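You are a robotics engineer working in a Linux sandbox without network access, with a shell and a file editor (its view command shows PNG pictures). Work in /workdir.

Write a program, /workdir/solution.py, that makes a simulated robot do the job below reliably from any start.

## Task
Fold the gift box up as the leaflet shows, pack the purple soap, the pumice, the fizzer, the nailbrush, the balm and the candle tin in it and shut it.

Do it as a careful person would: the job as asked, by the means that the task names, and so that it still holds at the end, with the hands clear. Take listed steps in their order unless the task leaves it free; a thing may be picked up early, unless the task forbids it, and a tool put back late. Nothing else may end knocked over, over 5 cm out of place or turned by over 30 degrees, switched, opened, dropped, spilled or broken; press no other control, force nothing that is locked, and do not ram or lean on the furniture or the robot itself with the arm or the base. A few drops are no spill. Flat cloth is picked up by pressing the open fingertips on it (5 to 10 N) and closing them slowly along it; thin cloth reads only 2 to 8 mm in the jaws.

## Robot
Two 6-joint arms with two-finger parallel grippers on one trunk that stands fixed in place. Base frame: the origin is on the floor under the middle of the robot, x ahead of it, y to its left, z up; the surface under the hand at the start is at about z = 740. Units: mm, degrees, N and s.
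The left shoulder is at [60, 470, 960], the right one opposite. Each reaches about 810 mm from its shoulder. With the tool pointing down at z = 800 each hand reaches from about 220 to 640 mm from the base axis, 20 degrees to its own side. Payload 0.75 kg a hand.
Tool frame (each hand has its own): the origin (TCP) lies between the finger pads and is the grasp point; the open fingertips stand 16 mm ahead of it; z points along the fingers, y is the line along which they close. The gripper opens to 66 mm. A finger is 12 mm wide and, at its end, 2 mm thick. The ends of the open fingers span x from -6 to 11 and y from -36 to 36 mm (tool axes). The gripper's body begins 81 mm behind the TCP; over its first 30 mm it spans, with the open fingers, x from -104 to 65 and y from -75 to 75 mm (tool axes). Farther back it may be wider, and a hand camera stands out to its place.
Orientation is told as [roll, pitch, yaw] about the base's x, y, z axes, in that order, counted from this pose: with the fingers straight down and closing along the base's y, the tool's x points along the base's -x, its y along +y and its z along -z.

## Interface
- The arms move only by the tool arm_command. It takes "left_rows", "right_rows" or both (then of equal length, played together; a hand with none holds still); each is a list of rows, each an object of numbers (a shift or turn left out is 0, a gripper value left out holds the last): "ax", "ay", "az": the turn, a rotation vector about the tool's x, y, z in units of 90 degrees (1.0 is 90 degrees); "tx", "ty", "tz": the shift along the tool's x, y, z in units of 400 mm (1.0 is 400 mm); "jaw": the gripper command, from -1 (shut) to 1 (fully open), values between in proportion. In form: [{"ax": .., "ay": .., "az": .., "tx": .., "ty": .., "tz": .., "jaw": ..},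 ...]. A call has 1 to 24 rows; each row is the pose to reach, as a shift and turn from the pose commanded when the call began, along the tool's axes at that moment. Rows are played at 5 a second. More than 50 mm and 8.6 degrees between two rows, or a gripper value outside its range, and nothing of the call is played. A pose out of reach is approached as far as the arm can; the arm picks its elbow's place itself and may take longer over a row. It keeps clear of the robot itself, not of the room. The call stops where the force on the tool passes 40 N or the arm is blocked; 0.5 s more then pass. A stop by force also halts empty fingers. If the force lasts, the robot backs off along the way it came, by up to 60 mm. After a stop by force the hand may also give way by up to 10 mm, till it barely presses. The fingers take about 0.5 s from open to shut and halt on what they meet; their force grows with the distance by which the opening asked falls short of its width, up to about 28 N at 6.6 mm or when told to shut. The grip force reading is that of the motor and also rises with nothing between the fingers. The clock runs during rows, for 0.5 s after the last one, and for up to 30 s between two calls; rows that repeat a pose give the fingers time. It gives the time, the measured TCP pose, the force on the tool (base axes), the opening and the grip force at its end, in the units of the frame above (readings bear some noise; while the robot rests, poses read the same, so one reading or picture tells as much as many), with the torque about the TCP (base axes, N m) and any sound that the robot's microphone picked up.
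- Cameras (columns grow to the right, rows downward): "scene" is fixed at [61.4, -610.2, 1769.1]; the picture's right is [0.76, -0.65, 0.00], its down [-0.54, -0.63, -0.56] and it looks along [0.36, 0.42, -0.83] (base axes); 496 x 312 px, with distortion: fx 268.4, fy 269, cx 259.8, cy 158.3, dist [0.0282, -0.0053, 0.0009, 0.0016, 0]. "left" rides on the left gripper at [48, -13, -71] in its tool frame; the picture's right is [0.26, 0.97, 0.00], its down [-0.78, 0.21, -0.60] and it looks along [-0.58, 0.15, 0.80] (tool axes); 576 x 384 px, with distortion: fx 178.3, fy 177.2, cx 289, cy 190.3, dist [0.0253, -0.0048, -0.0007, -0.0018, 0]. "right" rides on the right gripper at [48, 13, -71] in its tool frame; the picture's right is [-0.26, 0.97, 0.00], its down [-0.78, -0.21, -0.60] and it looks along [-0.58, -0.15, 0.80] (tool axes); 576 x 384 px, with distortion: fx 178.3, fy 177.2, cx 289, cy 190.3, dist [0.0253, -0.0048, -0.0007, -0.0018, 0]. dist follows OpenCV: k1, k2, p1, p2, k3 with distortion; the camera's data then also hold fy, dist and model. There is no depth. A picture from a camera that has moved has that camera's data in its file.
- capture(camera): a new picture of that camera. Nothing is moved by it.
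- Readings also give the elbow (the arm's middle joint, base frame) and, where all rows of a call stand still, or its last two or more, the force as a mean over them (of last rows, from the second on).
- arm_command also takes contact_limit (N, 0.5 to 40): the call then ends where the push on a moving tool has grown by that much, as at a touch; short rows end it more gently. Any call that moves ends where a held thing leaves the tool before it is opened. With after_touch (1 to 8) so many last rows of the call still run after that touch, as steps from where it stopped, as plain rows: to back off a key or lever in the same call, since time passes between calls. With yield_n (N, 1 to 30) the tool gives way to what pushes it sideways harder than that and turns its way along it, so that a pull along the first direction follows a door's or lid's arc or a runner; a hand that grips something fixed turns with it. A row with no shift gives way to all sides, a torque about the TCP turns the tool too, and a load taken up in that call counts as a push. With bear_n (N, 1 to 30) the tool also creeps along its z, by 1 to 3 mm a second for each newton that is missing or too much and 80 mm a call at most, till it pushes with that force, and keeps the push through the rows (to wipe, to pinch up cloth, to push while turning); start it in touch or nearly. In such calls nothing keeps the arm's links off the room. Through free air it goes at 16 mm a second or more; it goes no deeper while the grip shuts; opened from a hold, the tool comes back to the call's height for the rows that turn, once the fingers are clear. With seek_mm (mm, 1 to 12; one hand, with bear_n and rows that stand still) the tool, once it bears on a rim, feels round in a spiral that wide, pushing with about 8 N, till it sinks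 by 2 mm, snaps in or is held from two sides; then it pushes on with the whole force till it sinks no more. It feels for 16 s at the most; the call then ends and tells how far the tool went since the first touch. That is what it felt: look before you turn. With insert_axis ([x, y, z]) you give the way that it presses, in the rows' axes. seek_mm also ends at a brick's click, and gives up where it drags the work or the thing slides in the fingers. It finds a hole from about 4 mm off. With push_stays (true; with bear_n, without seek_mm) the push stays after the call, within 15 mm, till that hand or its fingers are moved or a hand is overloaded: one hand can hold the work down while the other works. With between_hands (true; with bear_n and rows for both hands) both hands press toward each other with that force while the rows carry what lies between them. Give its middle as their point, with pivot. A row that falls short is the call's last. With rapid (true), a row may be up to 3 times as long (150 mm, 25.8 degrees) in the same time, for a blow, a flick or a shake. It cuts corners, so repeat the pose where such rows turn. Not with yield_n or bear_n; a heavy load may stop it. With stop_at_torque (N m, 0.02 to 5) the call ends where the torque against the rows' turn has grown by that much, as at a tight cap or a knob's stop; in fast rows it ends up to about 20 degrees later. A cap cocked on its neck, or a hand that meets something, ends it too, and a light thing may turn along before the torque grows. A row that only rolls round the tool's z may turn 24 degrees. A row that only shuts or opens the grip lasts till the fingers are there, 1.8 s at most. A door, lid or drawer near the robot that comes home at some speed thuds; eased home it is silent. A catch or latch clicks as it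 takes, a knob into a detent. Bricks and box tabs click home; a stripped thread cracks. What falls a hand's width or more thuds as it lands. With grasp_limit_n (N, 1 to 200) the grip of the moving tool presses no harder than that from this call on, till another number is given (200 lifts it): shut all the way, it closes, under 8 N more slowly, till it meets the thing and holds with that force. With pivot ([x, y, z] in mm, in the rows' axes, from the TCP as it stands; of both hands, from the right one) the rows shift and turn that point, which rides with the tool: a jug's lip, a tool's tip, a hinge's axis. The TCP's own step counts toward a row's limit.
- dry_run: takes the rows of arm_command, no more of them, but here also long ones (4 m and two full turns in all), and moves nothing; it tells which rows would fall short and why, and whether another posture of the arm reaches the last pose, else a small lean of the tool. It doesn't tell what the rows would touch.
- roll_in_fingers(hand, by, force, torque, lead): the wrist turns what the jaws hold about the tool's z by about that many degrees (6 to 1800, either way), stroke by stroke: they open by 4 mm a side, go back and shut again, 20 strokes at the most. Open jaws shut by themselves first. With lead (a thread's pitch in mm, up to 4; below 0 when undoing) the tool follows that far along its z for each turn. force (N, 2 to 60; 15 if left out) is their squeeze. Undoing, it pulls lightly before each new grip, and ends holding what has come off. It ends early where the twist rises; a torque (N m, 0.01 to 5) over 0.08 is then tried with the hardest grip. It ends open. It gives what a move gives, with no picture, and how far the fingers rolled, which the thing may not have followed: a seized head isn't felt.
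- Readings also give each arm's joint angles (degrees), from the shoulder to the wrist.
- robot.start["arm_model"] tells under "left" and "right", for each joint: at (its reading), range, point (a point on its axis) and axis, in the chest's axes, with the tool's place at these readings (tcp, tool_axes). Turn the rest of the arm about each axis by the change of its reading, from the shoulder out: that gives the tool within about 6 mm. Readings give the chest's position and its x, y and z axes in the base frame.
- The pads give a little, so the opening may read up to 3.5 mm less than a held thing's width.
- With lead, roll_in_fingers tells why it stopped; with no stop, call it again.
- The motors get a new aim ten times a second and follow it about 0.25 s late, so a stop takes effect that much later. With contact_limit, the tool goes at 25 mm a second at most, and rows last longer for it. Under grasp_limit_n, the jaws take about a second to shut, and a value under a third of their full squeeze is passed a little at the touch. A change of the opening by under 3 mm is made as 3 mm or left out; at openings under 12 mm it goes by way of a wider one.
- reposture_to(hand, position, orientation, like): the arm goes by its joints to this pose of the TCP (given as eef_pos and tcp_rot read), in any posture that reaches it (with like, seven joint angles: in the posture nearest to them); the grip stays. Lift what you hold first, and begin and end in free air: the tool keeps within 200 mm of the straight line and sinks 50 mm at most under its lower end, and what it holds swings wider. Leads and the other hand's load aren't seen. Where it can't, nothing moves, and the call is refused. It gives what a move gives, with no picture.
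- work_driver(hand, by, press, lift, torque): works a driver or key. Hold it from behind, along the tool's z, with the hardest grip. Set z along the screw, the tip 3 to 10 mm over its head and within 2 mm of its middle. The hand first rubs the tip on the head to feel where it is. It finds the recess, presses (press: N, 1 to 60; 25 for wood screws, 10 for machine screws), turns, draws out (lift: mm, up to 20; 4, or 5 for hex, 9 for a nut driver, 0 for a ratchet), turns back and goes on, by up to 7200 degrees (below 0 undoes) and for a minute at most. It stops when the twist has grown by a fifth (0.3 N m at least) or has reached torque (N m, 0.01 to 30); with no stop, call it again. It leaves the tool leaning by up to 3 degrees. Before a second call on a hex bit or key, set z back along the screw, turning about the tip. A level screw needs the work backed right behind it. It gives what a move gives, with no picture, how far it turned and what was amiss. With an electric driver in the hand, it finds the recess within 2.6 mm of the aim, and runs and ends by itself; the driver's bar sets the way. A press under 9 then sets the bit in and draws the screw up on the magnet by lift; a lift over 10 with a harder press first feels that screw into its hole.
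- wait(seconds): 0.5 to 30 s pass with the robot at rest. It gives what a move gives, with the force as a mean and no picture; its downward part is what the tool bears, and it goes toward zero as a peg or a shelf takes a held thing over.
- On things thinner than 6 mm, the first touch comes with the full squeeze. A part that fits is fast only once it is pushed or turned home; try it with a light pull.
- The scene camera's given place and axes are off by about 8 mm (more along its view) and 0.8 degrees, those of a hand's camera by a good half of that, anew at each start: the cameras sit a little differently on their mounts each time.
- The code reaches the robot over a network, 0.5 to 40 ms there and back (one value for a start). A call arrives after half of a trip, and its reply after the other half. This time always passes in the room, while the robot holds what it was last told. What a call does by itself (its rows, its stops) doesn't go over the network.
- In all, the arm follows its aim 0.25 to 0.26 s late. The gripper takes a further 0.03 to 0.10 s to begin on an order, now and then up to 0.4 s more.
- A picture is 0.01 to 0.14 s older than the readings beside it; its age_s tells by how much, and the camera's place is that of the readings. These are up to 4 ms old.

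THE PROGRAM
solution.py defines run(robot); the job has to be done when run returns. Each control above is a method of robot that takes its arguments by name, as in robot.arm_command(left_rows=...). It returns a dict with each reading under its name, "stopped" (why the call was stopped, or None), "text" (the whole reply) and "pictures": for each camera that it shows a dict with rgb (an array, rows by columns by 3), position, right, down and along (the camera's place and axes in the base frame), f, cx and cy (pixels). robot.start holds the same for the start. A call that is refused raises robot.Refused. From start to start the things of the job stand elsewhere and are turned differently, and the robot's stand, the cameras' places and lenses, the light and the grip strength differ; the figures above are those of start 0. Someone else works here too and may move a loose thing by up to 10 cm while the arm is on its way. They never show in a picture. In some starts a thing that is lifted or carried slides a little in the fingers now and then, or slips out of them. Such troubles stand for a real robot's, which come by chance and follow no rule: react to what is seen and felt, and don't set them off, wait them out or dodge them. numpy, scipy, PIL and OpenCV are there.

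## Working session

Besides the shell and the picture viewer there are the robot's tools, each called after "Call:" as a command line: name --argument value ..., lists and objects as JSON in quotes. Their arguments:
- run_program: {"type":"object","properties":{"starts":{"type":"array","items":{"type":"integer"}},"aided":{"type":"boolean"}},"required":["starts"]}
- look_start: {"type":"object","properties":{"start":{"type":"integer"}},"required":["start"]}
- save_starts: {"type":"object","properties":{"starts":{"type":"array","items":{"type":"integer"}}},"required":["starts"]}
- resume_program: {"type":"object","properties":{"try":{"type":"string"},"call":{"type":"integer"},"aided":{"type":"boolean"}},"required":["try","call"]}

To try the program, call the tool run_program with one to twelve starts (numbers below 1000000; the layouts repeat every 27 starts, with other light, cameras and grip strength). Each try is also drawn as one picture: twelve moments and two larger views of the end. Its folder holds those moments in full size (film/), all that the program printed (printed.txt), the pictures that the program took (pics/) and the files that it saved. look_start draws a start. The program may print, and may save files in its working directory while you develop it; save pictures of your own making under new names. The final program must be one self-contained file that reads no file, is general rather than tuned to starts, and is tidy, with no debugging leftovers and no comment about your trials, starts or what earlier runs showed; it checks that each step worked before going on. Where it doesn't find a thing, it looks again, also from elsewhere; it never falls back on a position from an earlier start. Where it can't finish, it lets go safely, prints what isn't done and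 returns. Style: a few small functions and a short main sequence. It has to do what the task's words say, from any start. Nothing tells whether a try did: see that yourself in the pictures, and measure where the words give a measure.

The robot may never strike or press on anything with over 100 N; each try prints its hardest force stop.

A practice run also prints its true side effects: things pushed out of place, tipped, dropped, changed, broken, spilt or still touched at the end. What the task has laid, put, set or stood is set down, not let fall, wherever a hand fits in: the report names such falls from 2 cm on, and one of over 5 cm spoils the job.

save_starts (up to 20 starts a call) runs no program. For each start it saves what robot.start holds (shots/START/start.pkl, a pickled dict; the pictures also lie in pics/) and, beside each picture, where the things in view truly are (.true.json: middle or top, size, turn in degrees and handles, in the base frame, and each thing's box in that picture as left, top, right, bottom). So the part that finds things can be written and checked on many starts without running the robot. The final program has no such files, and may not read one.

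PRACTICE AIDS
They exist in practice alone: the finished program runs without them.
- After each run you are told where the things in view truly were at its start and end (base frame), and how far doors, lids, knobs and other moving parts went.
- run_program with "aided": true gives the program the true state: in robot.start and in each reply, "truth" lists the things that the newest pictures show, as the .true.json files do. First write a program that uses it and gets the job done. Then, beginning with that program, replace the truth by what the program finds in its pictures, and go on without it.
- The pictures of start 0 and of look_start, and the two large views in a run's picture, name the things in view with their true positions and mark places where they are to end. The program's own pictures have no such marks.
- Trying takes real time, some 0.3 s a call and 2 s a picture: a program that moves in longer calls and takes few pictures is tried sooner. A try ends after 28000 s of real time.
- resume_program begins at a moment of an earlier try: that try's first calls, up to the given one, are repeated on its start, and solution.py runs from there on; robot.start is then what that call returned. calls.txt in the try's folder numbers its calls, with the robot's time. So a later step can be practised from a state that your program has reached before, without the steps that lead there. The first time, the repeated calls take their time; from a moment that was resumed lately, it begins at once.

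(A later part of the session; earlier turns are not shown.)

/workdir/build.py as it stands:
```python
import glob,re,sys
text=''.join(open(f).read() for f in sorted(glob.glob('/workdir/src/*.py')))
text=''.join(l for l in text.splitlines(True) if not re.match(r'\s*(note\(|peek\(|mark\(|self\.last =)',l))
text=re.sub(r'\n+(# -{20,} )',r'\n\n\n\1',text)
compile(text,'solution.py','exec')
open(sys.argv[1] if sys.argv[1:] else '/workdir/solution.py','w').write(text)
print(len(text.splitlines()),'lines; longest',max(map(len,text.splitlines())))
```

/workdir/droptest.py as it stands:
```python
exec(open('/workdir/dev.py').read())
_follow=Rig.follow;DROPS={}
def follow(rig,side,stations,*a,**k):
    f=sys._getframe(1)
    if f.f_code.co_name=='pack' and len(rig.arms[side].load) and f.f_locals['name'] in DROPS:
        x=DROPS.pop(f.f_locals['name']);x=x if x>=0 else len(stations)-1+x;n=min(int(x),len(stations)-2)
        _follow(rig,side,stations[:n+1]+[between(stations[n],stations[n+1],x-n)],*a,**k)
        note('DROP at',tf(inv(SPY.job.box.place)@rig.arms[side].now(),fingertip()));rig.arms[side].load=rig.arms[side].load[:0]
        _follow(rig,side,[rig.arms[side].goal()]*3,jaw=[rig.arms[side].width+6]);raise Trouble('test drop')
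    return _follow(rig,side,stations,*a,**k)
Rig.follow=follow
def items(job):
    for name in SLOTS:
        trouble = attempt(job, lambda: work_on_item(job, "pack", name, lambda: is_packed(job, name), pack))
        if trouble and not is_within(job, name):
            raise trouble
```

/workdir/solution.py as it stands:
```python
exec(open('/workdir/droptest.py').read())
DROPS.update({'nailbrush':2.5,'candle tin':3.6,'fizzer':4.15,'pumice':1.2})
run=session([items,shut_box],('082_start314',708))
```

```bash
cd /workdir && python3 build.py && wc -l solution.py && cat solution.py | head -420
```

```text
1886 lines; longest 147
1886 solution.py
"""Fold up a mailer box, pack six things in it and shut it.

The hand cameras keep a model of the box and of the arms' errors up to date. Every step is planned on that model,
with whichever hand has the most room, and is repeated until the pictures show it done.
"""
import itertools
import re
from collections import namedtuple

import cv2
import numpy as np
from scipy.spatial import ConvexHull, cKDTree
from scipy.spatial.transform import Rotation


# ---------------------------------------------------------------- geometry

TABLE = 740.0
DOWN = np.diag([-1.0, 1.0, -1.0])
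ZERO = np.zeros(3)


def rx(a):
    c, s = np.cos(np.radians(a)), np.sin(np.radians(a))
    return np.array([[1, 0, 0], [0, c, -s], [0, s, c]])


def ry(a):
    c, s = np.cos(np.radians(a)), np.sin(np.radians(a))
    return np.array([[c, 0, s], [0, 1, 0], [-s, 0, c]])


def rz(a):
    c, s = np.cos(np.radians(a)), np.sin(np.radians(a))
    return np.array([[c, -s, 0], [s, c, 0], [0, 0, 1]])


def pose(R=np.eye(3), p=ZERO):
    T = np.eye(4)
    T[:3, :3], T[:3, 3] = R, p
    return T


def on_table(x, y, yaw):
    return pose(rz(yaw), (x, y, TABLE))


def inv(T):
    return pose(T[:3, :3].T, -T[:3, :3].T @ T[:3, 3])


def tf(T, points):
    return np.asarray(points, float) @ T[:3, :3].T + T[:3, 3]


def twist(x):
    return pose(Rotation.from_rotvec(x[3:6], degrees=True).as_matrix(), x[:3])


def untwist(T):
    return np.r_[T[:3, 3], Rotation.from_matrix(T[:3, :3]).as_rotvec(degrees=True)]


def between(A, B, f):
    return pose((A @ twist(untwist(inv(A) @ B) * f))[:3, :3], A[:3, 3] + (B[:3, 3] - A[:3, 3]) * f)


def raised(T, height):
    return pose(p=(0, 0, height)) @ T


def heading(v):
    return np.degrees(np.arctan2(v[1], v[0]))


def wrapped(angle, period=360):
    return (angle + period / 2) % period - period / 2


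def unit(v):
    return v / (np.linalg.norm(v, axis=-1, keepdims=True) + 1e-9)


def down(force):
    return np.array([0, 0, -float(force)])


# ---------------------------------------------------------------- the arms

SIGN = {"left": -1, "right": 1}
OTHER = {"left": "right", "right": "left"}
UPPER_ARM, FOREARM, HAND = np.array([59.55, 0, 300]), 300.0, 199.75
LOW, HIGH = np.array([-173, -102, 22, -173, -103, -173]), np.array([173, 69, 176, 173, 124, 173])
STIFFNESS = np.array([1.1, 4.2, 4.3, 1.0, 3.5, 0.6])        # N m a degree
SAG = np.array([0, 0.14, 0.11, 0.3, 0.3, 0])                # degrees a N m of weight
PLAY = np.array([0.1, 0.05, 0.2, 0.18, 0.22, 0.12])         # degrees lost to friction
PLAY_LOADED = np.array([0, 0.09, 0.06, 0, 0, 0])            # more of it for each N m
FLEX = np.array([0, 0, 0.3, -0.3, -0.2, 0])                 # degrees a N m that the motors do not see
PARKED = np.array([12, -14, 108])                           # shoulder and elbow, out of the way
OPEN = 66.0


def shoulder(side):
    return np.array([60, -470.0 * SIGN[side], 960])


def chain(side, q):
    """The tool's pose, and a point on each joint's axis with that axis."""
    s, root = SIGN[side], shoulder(side)
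    R1 = rz(s * q[0])
    elbow = root + R1 @ ry(q[1]) @ UPPER_ARM
    R3 = R1 @ ry(q[1] + q[2])
    wrist = elbow + R3[:, 2] * FOREARM
    R4 = R3 @ rz(s * q[3])
    R6 = R4 @ ry(q[4]) @ rz(s * q[5])
    axes = [[0, 0, s], R1[:, 1], R1[:, 1], s * R3[:, 2], R4[:, 1], s * R6[:, 2]]
    return pose(R6, wrist + R6[:, 2] * HAND), np.array([root, root, elbow, wrist, wrist, wrist]), np.array(axes)


def fk(side, q):
    return chain(side, q)[0]


def ik(side, T):
    """Joint angles with the elbow up; an arm that is too short comes out stretched."""
    s, w = SIGN[side], T[:3, 3] - T[:3, 2] * HAND - shoulder(side)
    upper, kink = np.linalg.norm(UPPER_ARM), heading(UPPER_ARM[[2, 0]])
    d = min(np.linalg.norm(w), upper + FOREARM - 1e-6)
    rise = np.degrees(np.arccos((upper ** 2 + d ** 2 - FOREARM ** 2) / (2 * upper * d)))
    q1 = heading([w[2], np.hypot(w[0], w[1])]) - rise - kink
    q2 = 180 + kink - np.degrees(np.arccos((upper ** 2 + FOREARM ** 2 - d ** 2) / (2 * upper * FOREARM)))
    M = (rz(heading(w)) @ ry(q1 + q2)).T @ T[:3, :3]
    q4 = np.degrees(np.arccos(np.clip(M[2, 2], -1, 1)))
    return np.array([s * heading(w), q1, q2, s * heading(M[:2, 2]), q4, s * heading([-M[2, 0], M[2, 1]])])


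def gravity(side, q):
    """The torque of the arm's own weight in each joint."""
    T, points, axes = chain(side, q)
    masses = [(2, 0.8, (points[1] + 2 * points[2]) / 3), (3, 0.75, (points[2] + points[3]) / 2),
              (6, 1.0, points[3] + 95 * T[:3, 2] - 15 * T[:3, 0])]
    torque = np.zeros(6)
    for n, mass, centre in masses:
        d = centre - points[:n]
        torque[:n] += mass * 9.81e-3 * (axes[:n, 1] * d[:, 0] - axes[:n, 0] * d[:, 1])
    return torque


def fingertip(finger=0, width=0.0):
    """The end of the +y or -y finger, or the point between the two, in the tool's frame."""
    return np.array([3.4, finger * (width / 2 + 0.5), 16])


def tool_at(point, R, tip=fingertip()):
    return pose(R, np.asarray(point, float) - R @ tip)


def solid(*corners):
    grids = [np.linspace(a, b, int((b - a) / 14) + 2) for a, b in zip(corners[::2], corners[1::2])]
    return np.array(list(itertools.product(*grids)))


GRIPPER_BODY = np.concatenate([solid(-22, 22, -75, 75, -94, -74), solid(-33, 33, -75, 75, -99, -94),
                               solid(-113, -38, -23, 23, -128, -100), solid(22, 64, -25, 25, -92, -66),
                               solid(-32, 32, -30, 30, -225, -130)[::2]])
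FINGER = np.concatenate([solid(-2, 8, 0, 2, 14, 16), solid(-14, 18, 3, 13, -12, -11), solid(-26, 27, 6, 25, -60, -38)])


def hand_points(width):
    finger = FINGER + [0, width / 2, 0]
    return np.concatenate([GRIPPER_BODY, finger, finger * [1, -1, 1]])


class Trouble(Exception):
    """A step could not be carried through."""


class NoRoom(Trouble):
    """No hand can do a step where its object now lies."""


class Arm:
    """One soft arm: what it reads, what it was told, and how that differs from where it is."""

    def __init__(self, side):
        self.side = side
        self.offset, self.flex, self.mount = np.zeros(6), FLEX, np.eye(4)
        self.way = np.zeros(6)
        self.jaw, self.load = OPEN, np.zeros((0, 3))

    def resting(self):
        """The command that holds the arm where it is: about what the robot puts in force at a stop."""
        return fk(self.side, self.q - SAG * gravity(self.side, self.q))

    def rebase(self):
        self.told, self.adrift = self.resting(), True
        self.aim, self.bias, self.way = self.q, np.zeros(6), np.zeros(6)

    def true_pose(self, q):
        return fk(self.side, q + self.offset + self.flex * gravity(self.side, q))

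    def now(self):
        return self.true_pose(self.q)

    def goal(self):
        return self.true_pose(self.aim)

    def lag(self):
        """How far the hand stays above its goal: a few mm mean that it rests on something."""
        return (self.now() - self.goal())[2, 3]

    def joints_for(self, T):
        q = ik(self.side, T)
        return q - self.offset - self.flex * gravity(self.side, q)

    def reaches(self, T):
        q = self.joints_for(T)
        return (q > LOW).all() and (q < HIGH).all()

    def solve(self, T):
        if not self.reaches(T):
            raise NoRoom("out of the %s arm's reach" % self.side)
        return self.joints_for(T)

    def compliance(self, q, tip):
        """How far each joint gives for a force that the tip exerts."""
        T, points, axes = chain(self.side, q)
        return np.cross(axes, (tf(T, tip) - points) / 1e3) / STIFFNESS[:, None]

    def pressing(self, T, force):
        """Where the hand would go, were nothing there, when told to press at this pose."""
        q = ik(self.side, T)
        return fk(self.side, q + self.compliance(q, fingertip()) @ force)

    def line(self, stations, step=12, tip=fingertip()):
        """Rows (joint angles and their lead) along straight lines through poses or (pose, force) pairs."""
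        A, lead, rows = self.goal(), self.bias, []
        for station in stations:
            B, force = station if isinstance(station, tuple) else (station, ZERO)
            new_lead = self.compliance(self.solve(B), tip) @ force
            d = untwist(inv(A) @ B)
            n = int(max(np.linalg.norm(d[:3]) / step, np.linalg.norm(d[3:]) / 4, abs(new_lead - lead).max() / 1.2)) + 1
            rows += [np.r_[self.solve(between(A, B, k / n)), lead + (new_lead - lead) * k / n] for k in range(1, n + 1)]
            A, lead = B, new_lead
        return rows

    def swing(self, postures):
        """Rows that lead by the joints through these postures."""
        rows = []
        for a, b in zip([self.aim] + postures, postures):
            qs = np.linspace(a, b, 40)
            poses = [fk(self.side, q) for q in qs]
            steps = np.array([untwist(inv(A) @ B) for A, B in zip(poses, poses[1:])])
            pace = np.maximum(np.linalg.norm(steps[:, :3], axis=1) / 42, np.linalg.norm(steps[:, 3:], axis=1) / 7.4)
            time = np.r_[0, np.cumsum(pace + 1e-9)]
            for t in np.linspace(0, time[-1], int(time[-1] + 0.99) + 1)[1:]:
                rows.append(np.r_[a + (b - a) * np.interp(t, time, np.linspace(0, 1, 40)), np.zeros(6)])
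        return rows

    def command(self):
        weight = gravity(self.side, self.aim)
        return fk(self.side, self.aim + self.bias - SAG * weight + self.way * (PLAY + PLAY_LOADED * abs(weight)))

    def commands(self, rows):
        """The poses to order so that the arm, sagging and sticking as it does, follows the rows."""
        poses, pace = [], 0
        for row in rows:
            change = np.where(abs(row[:6] - self.aim) > 0.01, row[:6] - self.aim, row[6:] - self.bias)
            way = np.where(abs(change) > 0.01, np.sign(change), self.way)
            turning = (way != self.way)[1:3]
            poses += poses[-1:] * 2 * int((turning & (pace > 0.3)).any())
            self.way, pace = way, abs(change[1:3])
            if turning.any():
                poses.append(self.command())
            self.aim, self.bias = row[:6], row[6:]
            poses.append(self.command())
        return poses or [self.told]


def camera_pose(shot):
    return pose(np.array([shot["right"], shot["down"], shot["along"]]).T, shot["position"])


class Rig:
    """The two arms."""

    def __init__(self, robot):
        self.robot = robot
        self.arms = {side: Arm(side) for side in SIGN}
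        self.table, self.ceiling, self.clicks = None, 110, 0
        self.read(robot.start)
        for side, arm in self.arms.items():
            arm.rebase()
            arm.seat = inv(arm.measured) @ camera_pose(robot.start["pictures"][side])

    def read(self, reply):
        for side, arm in self.arms.items():
            R = Rotation.from_euler("xyz", reply[side + "_tcp_rot"], degrees=True).as_matrix() @ DOWN
            arm.measured = pose(R, reply[side + "_eef_pos"])
            q = np.delete(reply[side + "_joint angles"], 2)
            arm.q = q + np.clip(ik(side, arm.measured) - q, -0.2, 0.2)
            arm.width, arm.squeeze = reply[side + "_width"], reply[side + "_finger_force"]
            if arm.width < 10:
                arm.load = arm.load[:0]
        self.clicks += sum(heard.count("click") for heard in re.findall("heard:.*", reply.get("text", "")))
        self.reply = reply

    def order(self, control, **arguments):
        """Use one of the robot's controls; gives why it was refused or stopped, if it was."""
        try:
            self.read(control(**arguments))
        except self.robot.Refused as refusal:
            return "refused: %s" % refusal
        return self.reply["stopped"]

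    def jump(self, side, q):
        """Order a posture outright, instead of by rows."""
        arm = self.arms[side]
        before, arm.aim = arm.aim, q
        T = arm.command()
        turn = Rotation.from_matrix(T[:3, :3] @ DOWN).as_euler("xyz", degrees=True)
        if self.order(self.robot.reposture_to, hand=side, position=T[:3, 3].tolist(), orientation=turn.tolist(), like=np.insert(q, 2, 0).tolist()):
            arm.aim = before
        else:
            arm.told, arm.adrift = T, False

    def anchor(self):
        """Rows count from the commanded pose, which no reading tells: where that is in doubt, name it anew, in free air."""
        for side, arm in self.arms.items():
            if arm.adrift or np.linalg.norm((arm.now() - arm.goal())[:3, 3]) > 5:
                self.jump(side, arm.aim)

    def move(self, jaw=None, limit=None, **paths):
        """Play the rows of one arm or of both together; a list of jaw widths is spread over the rows."""
        orders = {side: self.arms[side].commands(rows) for side, rows in paths.items()}
        first, count = 0, max(map(len, orders.values()), default=0)
        loaded = [arm for arm in self.arms.values() if len(arm.load)]
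        while first < count:
            call = {"grasp_limit_n": limit} if limit else {}
            for side, poses in orders.items():
                arm, rows = self.arms[side], []
                widths = np.atleast_1d((jaw or {}).get(side, arm.jaw))
                for k in range(first, min(first + 24, count)):
                    T = poses[min(k, len(poses) - 1)]
                    step = untwist(inv(arm.told) @ T) / np.repeat([400, 90], 3)
                    arm.jaw = float(np.interp(k + 1, np.linspace(0, count, len(widths)), widths))
                    rows.append(dict(zip(("tx", "ty", "tz", "ax", "ay", "az"), step.tolist()), jaw=arm.jaw / 33 - 1))
                arm.told, call[side + "_rows"] = T, rows
            stop = self.order(self.robot.arm_command, **call) or ("a move fell short" if "short" in self.reply["text"] else "")
            slip = re.search(r"row (\d+).*held thing left", stop)
            if stop and not (slip and all(len(arm.load) for arm in loaded)):
                for arm in self.arms.values():
                    arm.rebase()
                raise (NoRoom if "fell short" in stop else Trouble)(stop)
            first += int(slip[1]) if slip else 24
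            for side, arm in self.arms.items() if slip else ():
                arm.told, arm.adrift, count = arm.resting(), True, max(count, first + 1)
                orders.setdefault(side, [arm.command()])

    def follow(self, side, stations, step=12, tip=fingertip(), jaw=None, limit=None):
        self.move(jaw=None if jaw is None else {side: jaw}, limit=limit,
                  **{side: self.arms[side].line(stations, step, tip)})

    def land(self, side, T, tip, press, jaw=None):
        """Come down on the card and press; gives how much higher than thought it lies."""
        self.follow(side, [raised(T, 10), T, (T, down(10))], 12, tip, jaw, limit=200)
        level = np.clip(tf(self.arms[side].now(), tip)[2] - tf(T, tip)[2], -6, 6)
        self.follow(side, [(raised(T, level), down(press)) if press else raised(T, level + 1)], 12, tip)
        return level

    def put_down(self, side):
        """Lower what the hand carries till it rests on something, and let go of it."""
        arm = self.arms[side]
        height, T, arm.load = tf(arm.goal(), arm.load)[:, 2].min() - TABLE, arm.goal(), arm.load[:0]
        for left in np.r_[np.arange(height - 12, 6, -9), 3, -4]:
            self.follow(side, [raised(T, left - height)], 6)
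            if arm.lag() > 4:
                break
        rest = raised(arm.goal(), max(0, arm.lag() - 1))
        self.follow(side, [rest] * 4, jaw=[min(OPEN, arm.width + 9)])
        self.follow(side, [raised(rest, 25)], 8)

    def wait(self, seconds):
        self.read(self.robot.wait(seconds=seconds))

    def lift(self, side, T, least=0):
        """How far a hand that is low must go up to have its fingertips over the box, as far as it can."""
        lack = TABLE + self.ceiling - tf(T, fingertip())[2]
        return max((h for h in np.linspace(0, max(lack, least), 6) if lack > 5 and self.arms[side].reaches(raised(T, h))), default=0)

    def rise(self):
        """Lift the hands that are low straight up, side by side."""
        most = max(self.lift(side, arm.goal()) for side, arm in self.arms.items())
        self.move(**{side: arm.line([raised(arm.goal(), min(10, h)), raised(arm.goal(), h)], 35)
                     for side, arm in self.arms.items() for h in [self.lift(side, arm.goal(), most)] if h})

    def free(self):
        """After a mishap: put down what is carried, open up, and back each low hand out, the way it points or otherwise."""
        for side, arm in sorted(self.arms.items(), key=lambda item: -item[1].width):
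            if arm.goal()[2, 3] > TABLE + self.ceiling + 30 and not len(arm.load):
                continue
            for way in (lambda T: T @ pose(p=(0, 0, -60)), lambda T: raised(T, 60), lambda T: pose(p=(-20, -50 * SIGN[side], 30)) @ T):
                try:
                    if len(arm.load):
                        self.put_down(side)
                    else:
                        self.follow(side, [raised(arm.goal(), 3)] * 4, jaw=[OPEN if arm.width > 1 else 0])
                    self.follow(side, [way(arm.goal())], 15)
                    break
                except Trouble:
                    continue
            else:
                self.jump(side, arm.joints_for(raised(arm.goal(), 60)))

    def is_clear(self, paths):
        """Whether two hands can follow these rows without coming lower or nearer to anything than they must."""
        swept = []
        for side, rows in paths.items():
            arm = self.arms[side]
            points = np.array([tf(arm.true_pose(row[:6]), hand_points(OPEN)[::2]) for row in [arm.aim, *rows]])
```

```bash
cd /workdir && cp solution.py old/solution_088.py && cp -r src old/src_088 && sed -n 420,900p solution.py
```

```text
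            points = np.array([tf(arm.true_pose(row[:6]), hand_points(OPEN)[::2]) for row in [arm.aim, *rows]])
            room = np.minimum(points[..., 2].min(1) - TABLE - self.ceiling, self.gap(points).min(1) - 40)
            if room.min() < min(0, room[0], room[-1]) - 6:
                return False
            swept.append(points.reshape(-1, 3))
        return np.isinf(cKDTree(swept[0]).query(swept[1], distance_upper_bound=60)[0]).all()

    def gap(self, points):
        return self.table.gap(points) if self.table else np.full(points.shape[:-1], 100)

    def travel(self, jaw=None, **goals):
        """Bring hands to poses from above, if need be by way of their own sides; a hand with no goal is parked."""
        self.rise()
        self.anchor()
        tops = {side: raised(T, self.lift(side, T)) for side, T in goals.items()}
        ends = {side: arm.solve(tops[side]) if side in goals else np.r_[PARKED, arm.aim[3:]] for side, arm in self.arms.items()}
        if not self.is_clear({side: arm.swing([ends[side]]) for side, arm in self.arms.items()}):
            self.move(**{side: arm.swing([np.r_[PARKED, arm.aim[3:]], np.r_[PARKED, ends[side][3:]]])
                         for side, arm in self.arms.items()})
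        self.move(jaw=jaw, limit=200, **{side: arm.swing([ends[side]]) for side, arm in self.arms.items()})
        self.anchor()
        self.move(**{side: self.arms[side].line([T], 30) for side, T in goals.items() if tops[side][2, 3] > T[2, 3]})


# ---------------------------------------------------------------- choosing postures


def natural_turns(side, point, tilts=(0, 12, 24, 36)):
    """Ways to point the fingers at a spot from above, each with what it costs."""
    az = heading(np.asarray(point) - shoulder(side))
    return [(rz(az + swing) @ ry(-tilt) @ DOWN @ rz(roll), 0.2 * tilt) for tilt in tilts
            for swing in ((-30, 0, 30, 60 * SIGN[side]) if tilt else (0,)) for roll in range(-165, 180, 30)]


def straddling(az, lean=0, tilt=0, flip=1):
    """Fingers down and closing along that heading; the hand leans that way, and the `flip` finger is behind."""
    return rz(az + 90) @ rx(lean) @ ry(-tilt) @ DOWN @ rz(0 if flip > 0 else 180)


def slack(rig, side, poses, width, floor):
    """About how many mm are left, on a way through poses, to the joints' ends, the robot's body, the leaflet and a floor."""
    arm, room, last = rig.arms[side], 30, None
    for T in poses:
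        room = min(room, 603 - np.linalg.norm(T[:3, 3] - T[:3, 2] * HAND - shoulder(side)))
        if room < 0:
            break
        q, body = ik(side, T) - arm.offset, tf(T, GRIPPER_BODY)
        hand = tf(fk(side, q), hand_points(width))
        room = min(room, 3 * (HIGH - 1 - q).min(), 3 * (q - LOW - 1)[[3, 5]].min(), 2 * (q[4] - 10),
                   np.maximum(hand[:, 0] - 181, hand[:, 2] - 840).min(), body[:, 2].min() - TABLE - floor,
                   rig.gap(body).min() - 10, 30 if last is None else 170 - abs(q - last).max())
        last = q
    return room


def ranked(rig, side, options):
    """The options (poses, cost, jaw width, floor, result) that the hand can take, the roomiest first."""
    rated = [(slack(rig, side, poses, width, floor), cost, poses, width, result) for poses, cost, width, floor, result in options]
    return sorted((r for r in rated if r[0] > 3), key=lambda r: r[1] - r[0])


def choose(rig, options):
    """The hand and the result of the roomiest option; `options` lists them for a hand."""
    best = [(r[0] - r[1], side, r[4]) for side in SIGN for r in ranked(rig, side, options(side))[:1]]
    if not best:
        raise NoRoom("no hand gets there")
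    return max(best, key=lambda b: b[0])[1:]


def choose_pair(rig, work, hold):
    """The working hand and the results of one option for each hand that keep well apart."""
    best = (-np.inf, -1)
    for side in SIGN:
        lists = [[(room, cost, np.concatenate([tf(T, hand_points(width)) for T in poses]), result)
                  for room, cost, poses, width, result in ranked(rig, hand, options(hand))]
                 for hand, options in ((side, work), (OTHER[side], hold))]
        for start in lists[0][:12:3] if lists[1] else []:
            picks = [start, None]
            for k in (1, 0, 1):
                room, cost, points, _ = picks[1 - k]
                tree = cKDTree(points)
                gaps = [tree.query(r[2], distance_upper_bound=52)[0].min() - 22 for r in lists[k]]
                scores = [min(gap, room, r[0]) + 0.3 * (min(gap, 30) + room + r[0]) - cost - r[1] - 99 * (gap < 0)
                          for gap, r in zip(gaps, lists[k])]
                picks[k] = lists[k][int(np.argmax(scores))]
            best = max(best, (max(scores), gaps[int(np.argmax(scores))], side, picks), key=lambda b: b[0])
    if best[1] < 0:
        raise NoRoom("the two hands find no room")
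    return best[2], best[3][0][3], best[3][1][3]


# ---------------------------------------------------------------- the box

# Box frame: x across the blank, y toward the lid, z up; the origin is under the middle of the floor.
# A panel has a parent, the middle of its crease, the heading away from that crease, and its outline when flat.
CARD = 3.0


def both_halves(half):
    return half + [(-x, y) for x, y in half[::-1]]


PANELS = {
    "floor": (None, (0, 0), 0, both_halves([(86.5, -91.5), (86.5, 91.5)])),
    "front": ("floor", (0, -91.5), -90, both_halves([(89, -142.5), (86.5, -91.5)])),
    "rim": ("front", (0, -142.5), -90, both_halves([(84.6, -149.4), (84.6, -142.5)])),
    "inner": ("rim", (0, -149.4), -90, both_halves(
        [(31, -199.3), (32, -202.3), (65, -202.3), (66, -199.3), (83, -199.3), (84.6, -149.4)])),
    "back": ("floor", (0, 91.5), 90, both_halves([(86.5, 91.5), (88, 142.5)])),
    "lid": ("back", (0, 142.5), 90, both_halves([(82, 142.5), (82, 315.6)])),
    "flap": ("lid", (0, 315.6), 90, both_halves([(77, 315.6), (66, 358)])),
}
for mark, s in (("+", 1), ("-", -1)):
    WING = [(82, 148.5), (100, 155.5), (110, 167), (118, 180), (124.5, 195), (124.5, 293), (82, 310)]
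    EAR = [(90, 88.3), (135.7, 88.3), (135.7, 128), (127, 146.3), (90, 146.3)]
    PANELS["side" + mark] = ("floor", (86.5 * s, 0), 90 - 90 * s,
                             [(x * s, y) for x, y in [(86.5, -88.3), (137.7, -88.3), (137.7, 88.3), (86.5, 88.3)]])
    PANELS["wing" + mark] = ("lid", (82 * s, 245), 90 - 90 * s, [(x * s, y) for x, y in WING])
    PANELS["back ear" + mark] = ("side" + mark, (113 * s, 88.3), 90, [(x * s, y) for x, y in EAR])
    PANELS["front ear" + mark] = ("side" + mark, (113 * s, -88.3), -90, [(x * s, -y) for x, y in EAR])


def flat_crease(name):
    """A frame on the crease of the flat blank, with x away from the crease."""
    return pose(rz(PANELS[name][2]), (*PANELS[name][1], CARD / 2))


def reach_of(name):
    """How far the middle of a panel's edge is from its crease."""
    return tf(inv(flat_crease(name)), [(x, y, 0) for x, y in PANELS[name][3]])[:, 0].max() - 3 * (name == "inner")


class Box:
    """Where the box lies and how far each crease is bent."""

    def __init__(self, place):
        self.place = place
        self.angle = dict.fromkeys(PANELS, 0.0)

    def altered(self, angles=(), place=None):
        other = Box(self.place if place is None else place)
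        other.angle = {**self.angle, **dict(angles)}
        return other

    def panel(self, name):
        """Carries a point of the flat blank to where it is now."""
        if name == "floor":
            return self.place
        return self.crease(name) @ pose(ry(-self.angle[name])) @ inv(flat_crease(name))

    def crease(self, name):
        return self.panel(PANELS[name][0]) @ flat_crease(name)

    def corners(self):
        return [tf(self.panel(name), [(x, y, CARD / 2) for x, y in PANELS[name][3]]) for name in PANELS]

    def point(self, x, y, z):
        return tf(self.place, (x, y, z))

    def yaw(self):
        return heading(self.place[:3, 0])


# ---------------------------------------------------------------- seeing

NAMES = list(PANELS)
HULLS = [ConvexHull(PANELS[name][3]).equations for name in NAMES]
HULLS = np.array([np.resize(hull, (max(map(len, HULLS)), 3)) for hull in HULLS])
FINGER_CORNERS = np.array([(8.4, 0.7, 16.2), (17.4, 21.6, -29.7), (-1.7, 0.3, 15.7), (-24.7, 6.5, -48.8)])
FINGER_HULL = np.array([*FINGER_CORNERS, (18, 5, -35), (22, 26, -35), (24, 27, -43), (18, 34, -56),
                        (18, 36, -70), (18, 5, -70), (-25, 6, -75)])


def lineage(name):
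    return [name] + lineage(PANELS[name][0]) if name else []


def outline_points():
    """Points along the panels' outlines: the panel, the place, the way out of it, and whether the card is cut there."""
    rows = []
    for index, name in enumerate(NAMES):
        corners = np.array(PANELS[name][3], float)
        for a, b in zip(corners, np.roll(corners, 1, 0)):
            length, out = np.linalg.norm(b - a), unit(b - a)[::-1] * [1, -1]
            out *= np.sign(out @ (a - corners.mean(0)))
            for point in a + np.outer(np.arange(3, length - 2, 5), unit(b - a)):
                joined = (HULLS @ [*(point + out), 1] < 0).all(1)
                rows.append([index, *point, 0, *out, 0, not np.delete(joined, index).any()])
    rows = np.array(rows)
    return rows[:, 0].astype(int), rows[:, 1:4], rows[:, 4:7], rows[:, 7] > 0


OUTLINE = outline_points()
CARRIES = np.array([[hinge in lineage(name) for hinge in NAMES[1:]] for name in NAMES])


def crossings(frames, eye, points):
    """How far from the eye toward each point the first card lies, as a share of the way; infinite if there is none."""
    start = np.einsum("nji,nj->ni", frames[:, :3, :3], eye - frames[:, :3, 3])[:, None]
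    ways = (points - eye) @ frames[:, :3, :3]
    share = (CARD / 2 - start[..., 2]) / (ways[..., 2] + 1e-9)
    spots = start + share[..., None] * ways
    spots[..., 2] = 1
    return np.where((spots @ HULLS.transpose(0, 2, 1) < 0).all(2) & (share > 0), share, np.inf).min(0)


def sample(image, pixels):
    maps = np.float32(pixels).reshape(len(pixels), -1, 2)
    return cv2.remap(image, maps, None, cv2.INTER_LINEAR, borderMode=cv2.BORDER_REPLICATE).reshape(*pixels.shape[:-1], *image.shape[2:])


def hue_of(rgb):
    return np.log((rgb[..., ::2] + 4) / (rgb[..., 1:2] + 4))


class Picture:
    """A hand camera's picture, with the joint angles that belong to it."""

    def __init__(self, rig, side):
        self.shot = rig.robot.capture(camera=side)["pictures"][side]
        self.arm = arm = rig.arms[side]
        self.q, self.width = ik(side, camera_pose(self.shot) @ inv(arm.seat)), arm.width
        self.rgb = cv2.GaussianBlur(np.float32(self.shot["rgb"]), (0, 0), 0.7)
        red, green, blue = cv2.split(self.rgb)
        self.pink = np.clip((red + blue - 2 * green) / (green + 60), -0.05, 0.5)
        self.linear_pink = (red + blue - 2 * green) / 200
        self.dark = -np.minimum(red, 130) / 200
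        self.clear = np.pad(np.ones(np.subtract(red.shape, 6), np.float32), 3)
        for points in (*self.fingers(FINGER_HULL), tf(arm.now(), arm.load)):
            self.blank_out(points, 9)
        other = rig.arms[OTHER[side]]
        hand, elbow = tf(other.now(), hand_points(other.width)), chain(other.side, other.q)[1][2]
        forearm = np.concatenate([end + solid(-30, 30, -30, 30, -30, 30) for end in (elbow, tf(other.now(), (0, 0, -HAND)))])
        for points in (*np.split(hand, [len(GRIPPER_BODY), len(GRIPPER_BODY) + len(FINGER)]), forearm):
            self.blank_out(points, 13)

    def camera(self):
        return self.arm.true_pose(self.q) @ self.arm.mount @ self.arm.seat

    def fingers(self, points):
        return [tf(self.arm.true_pose(self.q), (points + [0, self.width / 2, 0]) * [1, s, 1]) for s in (1, -1)]

    def project(self, points):
        """Pixels; whatever is far outside the view or behind it comes to lie just outside the picture."""
        local, shot = tf(inv(self.camera()), points), self.shot
        x, y = np.moveaxis(local[..., :2], -1, 0) / np.maximum(local[..., 2], np.hypot(local[..., 0], local[..., 1]) / 2.4)
        (k1, k2, p1, p2, _), r = shot["dist"], x * x + y * y
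        gain = 1 + k1 * r + k2 * r * r
        return np.stack([shot["cx"] + shot["f"] * (x * gain + 2 * p1 * x * y + p2 * (r + 2 * x * x)),
                         shot["cy"] + shot["fy"] * (y * gain + 2 * p2 * x * y + p1 * (r + 2 * y * y))], -1)

    def blank_out(self, points, margin):
        ahead = points[tf(inv(self.camera()), points)[:, 2] > 5]
        if len(ahead) > 2:
            hull = cv2.convexHull(np.int32(self.project(ahead)))
            cv2.fillConvexPoly(self.clear, hull, 0)
            cv2.polylines(self.clear, [hull], True, 0, margin)

    def plan(self, image, grid):
        """An image's values at points of the room, and whether they show."""
        pixels = self.project(grid)
        return sample(image, pixels), sample(self.clear, pixels)

    def likeness(self, hues, tolerance):
        """1 where the picture is not dark and has one of these hues; hues count from that of the card."""
        rgb = cv2.GaussianBlur(self.rgb, (0, 0), 0.8)
        away = np.linalg.norm((hue_of(rgb) - self.arm.card_hue)[:, :, None] - hues, axis=3).min(2)
        return np.float32(np.clip((tolerance - away) / 0.04 + 0.5, 0, 1) * (rgb.max(2) > 30))

    def box_edges(self, box):
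        """Where pink should end: points, the way along the edge, a step off the pink, weights, and the panels."""
        index, flat, out, cut = OUTLINE
        frames, eye = np.array([box.panel(name) for name in NAMES]), self.camera()[:3, 3]
        R = frames[index, :3, :3]
        middle, out = np.einsum("nij,nj->ni", R, flat + [0, 0, CARD / 2]) + frames[index, :3, 3], np.einsum("nij,nj->ni", R, out)
        keep = (sample(self.clear, self.project(middle)) > 0.9) & (middle[:, 0] > 200)
        index, cut, middle, out, normal = index[keep], cut[keep], middle[keep], out[keep], R[keep, :, 2]
        sight, tangent = unit(eye - middle), np.cross(normal, out)
        facing, banded = (sight * normal).sum(1), (sight * out).sum(1)
        face = normal * np.sign(facing)[:, None] * CARD / 2
        off = unit(np.cross(tangent, sight))
        off *= np.sign((off * out).sum(1))[:, None]
        distance = np.linalg.norm(eye - middle, axis=1)
        probes = np.concatenate([middle + face, middle - face, middle + 0.7 * off, middle + 5 * off])
        near, far, beside, behind = np.split(crossings(frames, eye, probes), 4)
        seen, alone = near > 1 - 2 / distance, np.isinf(beside) & np.isinf(behind)
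        band = cut & seen & ~alone & (behind > 1 + 6 / distance) & (banded * CARD * self.shot["f"] > 1.2 * distance)
        first, second = seen & (abs(facing) > 0.15) & (alone | band), band & (far > 1 - 6 / distance)
        weight = np.where(cut, 1, 0.4) * np.clip(self.shot["f"] / distance * np.sqrt(1 - (sight * tangent).sum(1) ** 2), 0, 1)
        return [np.concatenate([a[first], b[second]]) for a, b in (
            (middle + face, middle - face), (tangent, tangent), (off, -off), (weight, weight), (index, index))]

    def finger_edges(self):
        """Where the dark fingers should end, in the same form."""
        rows = []
        for a, b, c, d in self.fingers(FINGER_CORNERS):
            for start, end, inside, count in ((a, b, d, 12), (c, d, b, 14), (a, c, d, 3)):
                tangent = unit(end - start)
                off = start - inside - tangent * (tangent @ (start - inside))
                rows += [(start + (end - start) * f, tangent, unit(off), 1, -1) for f in np.linspace(0.15, 0.75, count)]
        return [np.array(column) for column in zip(*rows)]


def step_in(image, pixels, normals, reach):
    """How far along each normal the picture drops most steeply, and by how much."""
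    steps = np.arange(-reach - 1.5, reach + 1.6, 0.5)
    profile = sample(image, pixels[:, None] + normals[:, None] * steps[:, None])
    drop, steps = profile[:, :-4] - profile[:, 4:], steps[2:-2]
    best = (drop * (1 - 0.4 * (steps / reach) ** 2))[:, 1:-1].argmax(1) + 1
    a, b, c = (drop[np.arange(len(best)), best + k] for k in (-1, 0, 1))
    return steps[best] + np.clip(0.25 * (a - c) / np.minimum(a - 2 * b + c, -1e-6), -0.5, 0.5), b


# One guess at the state: its covariance, how well it has explained the pictures so far, and how well the last one.
Rival = namedtuple("Rival", "x cover tally good baffled", defaults=(0, False, False))


class Belief:
    """A Kalman filter over all that pictures tell: each arm's errors, the box's place and its creases.

    An arm has 24 numbers: joint offsets, their change with weight, their scatter from posture to posture, the camera's seat.
    """

    ARM, PLACE, ANGLES = {"left": 0, "right": 24}, 48, 51
    ARM_DOUBT = np.array([1.5, 1, 1, 2.5, 1.5, 2.5, 0.01, 0.1, 0.2, 0.4, 0.5, 0.01,
                          0.12, 0.1, 0.15, 0.3, 0.25, 0.3, 4, 3, 4.5, 0.45, 0.45, 0.45])

    def __init__(self, rig, box):
        self.rig, self.box = rig, box
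        self.x = np.zeros(self.ANGLES + len(NAMES) - 1)
        self.cover = np.diag(np.r_[self.ARM_DOUBT, self.ARM_DOUBT, 25, 25, 5, np.full(len(NAMES) - 1, 0.1)] ** 2)
        self.rivals, self.random = [Rival(self.x, self.cover)], np.random.default_rng(0)

    def apply(self, x):
        self.x = x
        for side, arm in self.rig.arms.items():
            offset, flex, scatter, mount = x[self.ARM[side]:][:24].reshape(4, 6)
            arm.offset, arm.flex = offset + scatter, FLEX + flex
            arm.mount = twist(np.r_[mount[:3] + arm.seat[:3, 3], mount[3:]]) @ pose(p=-arm.seat[:3, 3])
        self.box.place = on_table(*x[self.PLACE:self.ANGLES])
        self.box.angle.update(zip(NAMES[1:], x[self.ANGLES:]))

    def loosen(self, drift, creases, guesses=({},)):
        """Take over what the box is now thought to be like, with fresh doubt about its place and about these creases."""
        angles = [creases.get(name, 0.4 * (abs(self.box.angle[name]) > 5)) for name in NAMES[1:]]
        cover = self.cover + np.diag(np.r_[np.zeros(self.PLACE), drift, drift, 0.3 * drift, angles] ** 2)
        common = np.r_[self.x[:self.PLACE], self.box.place[:2, 3], self.box.yaw()]
        self.rivals = [Rival(np.r_[common, [guess.get(name, self.box.angle[name]) for name in NAMES[1:]]], cover) for guess in guesses]
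        self.x, self.cover = self.rivals[0].x, cover

    def is_sure(self, creases):
        """Whether the place and these creases are known well, with no close rival that says otherwise."""
        doubt, index = np.sqrt(np.diag(self.cover)), [self.ANGLES + NAMES.index(name) - 1 for name in creases]
        dissent = np.max([abs(rival.x - self.x) for rival in self.rivals if rival.tally > self.rivals[0].tally - 12], 0)
        return doubt[self.PLACE:self.ANGLES].max() < 5 and (doubt[index] < 2).all() and (dissent[index] < 10).all()

    def linearise(self, picture, points, tangent, off, weight, panel):
        """The edges' pixels and normals, and how the pixels move with each number of the state."""
        def turn(point, axis):
            return np.radians(np.concatenate([np.cross(point, axis), axis], -1))

        arm, eye, screws = picture.arm, picture.camera()[:3, 3], np.zeros((len(self.x), 6))
        tool, pivots, axes = chain(arm.side, picture.q + arm.offset)
        joints, first, tool_axes = turn(pivots, axes), self.ARM[arm.side], tool[:3, :3].T
        screws[first:first + 24] = -np.concatenate([joints, joints * gravity(arm.side, picture.q)[:, None], joints,
                                                    np.c_[tool_axes, np.zeros((3, 3))], turn(eye, tool_axes)])
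        creases = np.array([self.box.crease(name) for name in NAMES[1:]])
        screws[self.PLACE:] = [*np.eye(6)[:2], turn(self.box.place[:3, 3], [0, 0, 1]), *turn(creases[:, :3, 3], -creases[:, :3, 1])]
        moves = np.c_[np.ones((len(points), self.ANGLES)), CARRIES[panel]]
        moves[panel < 0] = np.isin(np.arange(len(self.x)), first + np.arange(18, 24))
        pixels, *shifted = picture.project(points + np.r_[[ZERO], 0.1 * np.eye(3)][:, None])
        slope = np.moveaxis(shifted - pixels, 0, 2) * 10
        normals = unit(np.einsum("nij,nj->ni", slope, tangent))[:, ::-1] * [1, -1]
        normals *= np.sign(np.einsum("ni,nij,nj->n", normals, slope, off))[:, None]
        return pixels, normals, np.concatenate([slope, np.cross(points[:, None], slope)], 2) @ screws.T * moves[:, None]

    def scatter(self, picture, image, edges):
        """Try many states out of what is thought possible, ever closer round the best, and go to the best of all."""
        pixels, normals, slope = self.linearise(picture, *edges)
        root, best = np.linalg.cholesky(self.cover), np.zeros((1, len(self.x)))
        for spread, gap in ((1.3, 14), (0.5, 8), (0.25, 4), (0.1, 2)):
            tried = np.r_[best, np.resize(best, (600, len(self.x))) + spread * self.random.normal(size=(600, len(self.x))) @ root.T]
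            moved = pixels + (tried @ slope.reshape(-1, len(self.x)).T).reshape(len(tried), -1, 2)
            contrast = np.clip(sample(image, moved - gap * normals) - sample(image, moved + gap * normals), -0.25, 0.25)
            best = tried[np.argsort(-contrast @ edges[3])[:12]]
        self.apply(self.x + best[0])

    def settle(self, picture, images, find_edges, prior):
        """Draw the model's edges onto those in the picture; gives the length found and missed, and the new precision."""
        base = np.linalg.inv(self.cover)
        for reach in (9, 5, 3, 3):
            edges = find_edges()
            if len(edges[0]) < 8:
                return 0, 1, base
            pixels, normals, slope = self.linearise(picture, *edges)
            shift, drop = step_in(images[reach < 4], pixels, normals, reach)
            J, change = np.einsum("ni,nik->nk", normals, slope), np.zeros(len(self.x))
            for scale in (0.8, 0.5, 0.35):
                miss = shift - J @ change
                weight = edges[3] * (drop > 0.07) / (1 + (miss / (scale * reach)) ** 2) ** 2 / (1 + reach / 6) ** 2
                precision = base + J.T @ (J * weight[:, None])
                change = np.linalg.solve(precision, J.T @ (weight * shift) - base @ (self.x - prior))
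            self.apply(self.x + change)
        near = np.clip(1.6 * picture.shot["f"] / np.linalg.norm(edges[0] - picture.camera()[:3, 3], axis=1), 1.2, 3)
        shown = [(drop > 0.07) & (abs(shift - J @ change) < near) for shift, drop in (step_in(image, pixels, normals, 3) for image in images)]
        found = edges[3] @ np.any(shown, 0)
        return found, edges[3].sum() - found, precision

    def update(self, rival, picture, fingers, start):
        """What a picture makes of a rival; the search for the box sets out from `start`."""
        images = [picture.dark] * 2 if fingers else [picture.pink, picture.linear_pink]
        find_edges = picture.finger_edges if fingers else lambda: picture.box_edges(self.box)
        prior, self.cover, results = rival.x.copy(), rival.cover.copy(), []
        scatter = self.ARM[picture.arm.side] + np.arange(12, 18)
        prior[scatter] = self.cover[scatter] = self.cover[:, scatter] = 0
        self.cover[scatter, scatter] = self.ARM_DOUBT[12:18] ** 2
        for search in (False, True):
            self.apply(np.r_[start[:self.ANGLES], prior[self.ANGLES:]])
            edges = find_edges()
            if search and len(edges[0]) > 8:
                self.scatter(picture, images[0], edges)
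            found, missed, precision = self.settle(picture, images, find_edges, prior)
            surprise = (self.x - prior) @ np.linalg.solve(self.cover, self.x - prior)
            good = found > max(15, 2 * missed)
            state = (self.x, np.linalg.inv((precision + precision.T) / 2)) if good else (prior, self.cover)
            results.append(Rival(*state, rival.tally + found - missed - surprise / 2, good, missed > max(30, found)))
            if missed < 0.1 * found:
                break
        return max(results, key=lambda r: r.tally)

    def fit(self, picture, fingers=False):
        """Take a picture in and go by the rival that is best so far; tells whether the box showed as modelled."""
        start = self.x
        for _ in range(min(2, len(self.rivals))):
            results = sorted((self.update(rival, picture, fingers, start) for rival in self.rivals), key=lambda r: -r.tally)
            start = results[0].x
        if results[0].good:
            self.rivals = [rival for rival in results if rival.tally > results[0].tally - 60]
        self.apply(self.rivals[0].x)
        self.cover, self.baffled = self.rivals[0].cover, results[0].baffled
        return results[0].good


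def block(length, width, middle=0):
    return np.array([(middle + x * length / 2, y * width / 2, 0) for x, y in ((1, 1), (1, -1), (-1, -1), (-1, 1))])


def disc(width):
    return np.array([rz(a)[:, 0] * width / 2 for a in range(0, 360, 15)])


# A thing to pack: its outline and height; the patches that have about its hue, and how far down its sides that goes.
Item = namedtuple("Item", "outline height patches hue tolerance depth")
ITEMS = {
    "pumice": Item(block(66, 42), 21, [block(65, 41)], (-0.27, -0.10), 0.11, 15),
    "purple soap": Item(block(62, 44), 20, [block(17, 44, -22.5), block(17, 44, 22.5)], (-0.08, 0.32), 0.21, 13),
    "balm": Item(disc(40), 19, [disc(40)], (-0.27, -0.10), 0.11, 3),
    "nailbrush": Item(block(72, 30), 23, [block(66, 26)], (-0.22, -0.28), 0.11, 7),
    "candle tin": Item(disc(50), 19, [disc(49)], (-0.15, -0.59), 0.13, 3),
    "fizzer": Item(disc(44), 19, [disc(45)], (-0.57, 0.15), 0.19, 13),
}
TUMBLED = {"nailbrush": [Item(block(72, 30), 26, [block(72, 27)], [(-0.22, -0.28), (-0.14, -0.43), (-0.02, -0.55)], 0.09, 20)]}
WOOD = (0.01, -0.34)


def is_round(item):
    return len(item.outline) > 4


def grid(low, high, cell, height=0):
    axes = np.arange(low[0], high[0], float(cell)), np.arange(low[1], high[1], float(cell)), [TABLE + height]
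    return np.stack(np.meshgrid(*axes, indexing="ij"), -1)[:, :, 0]


def stencil(shapes, cell, reach):
    """Convex shapes drawn round the middle of a square of a plan's cells."""
    half = int(reach / cell)
    image = np.zeros((2 * half + 1, 2 * half + 1), np.float32)
    for points in shapes:
        cv2.fillConvexPoly(image, cv2.convexHull(np.int32(16 * (half + points[:, 1::-1] / cell))), 1, shift=4)
    return image
```

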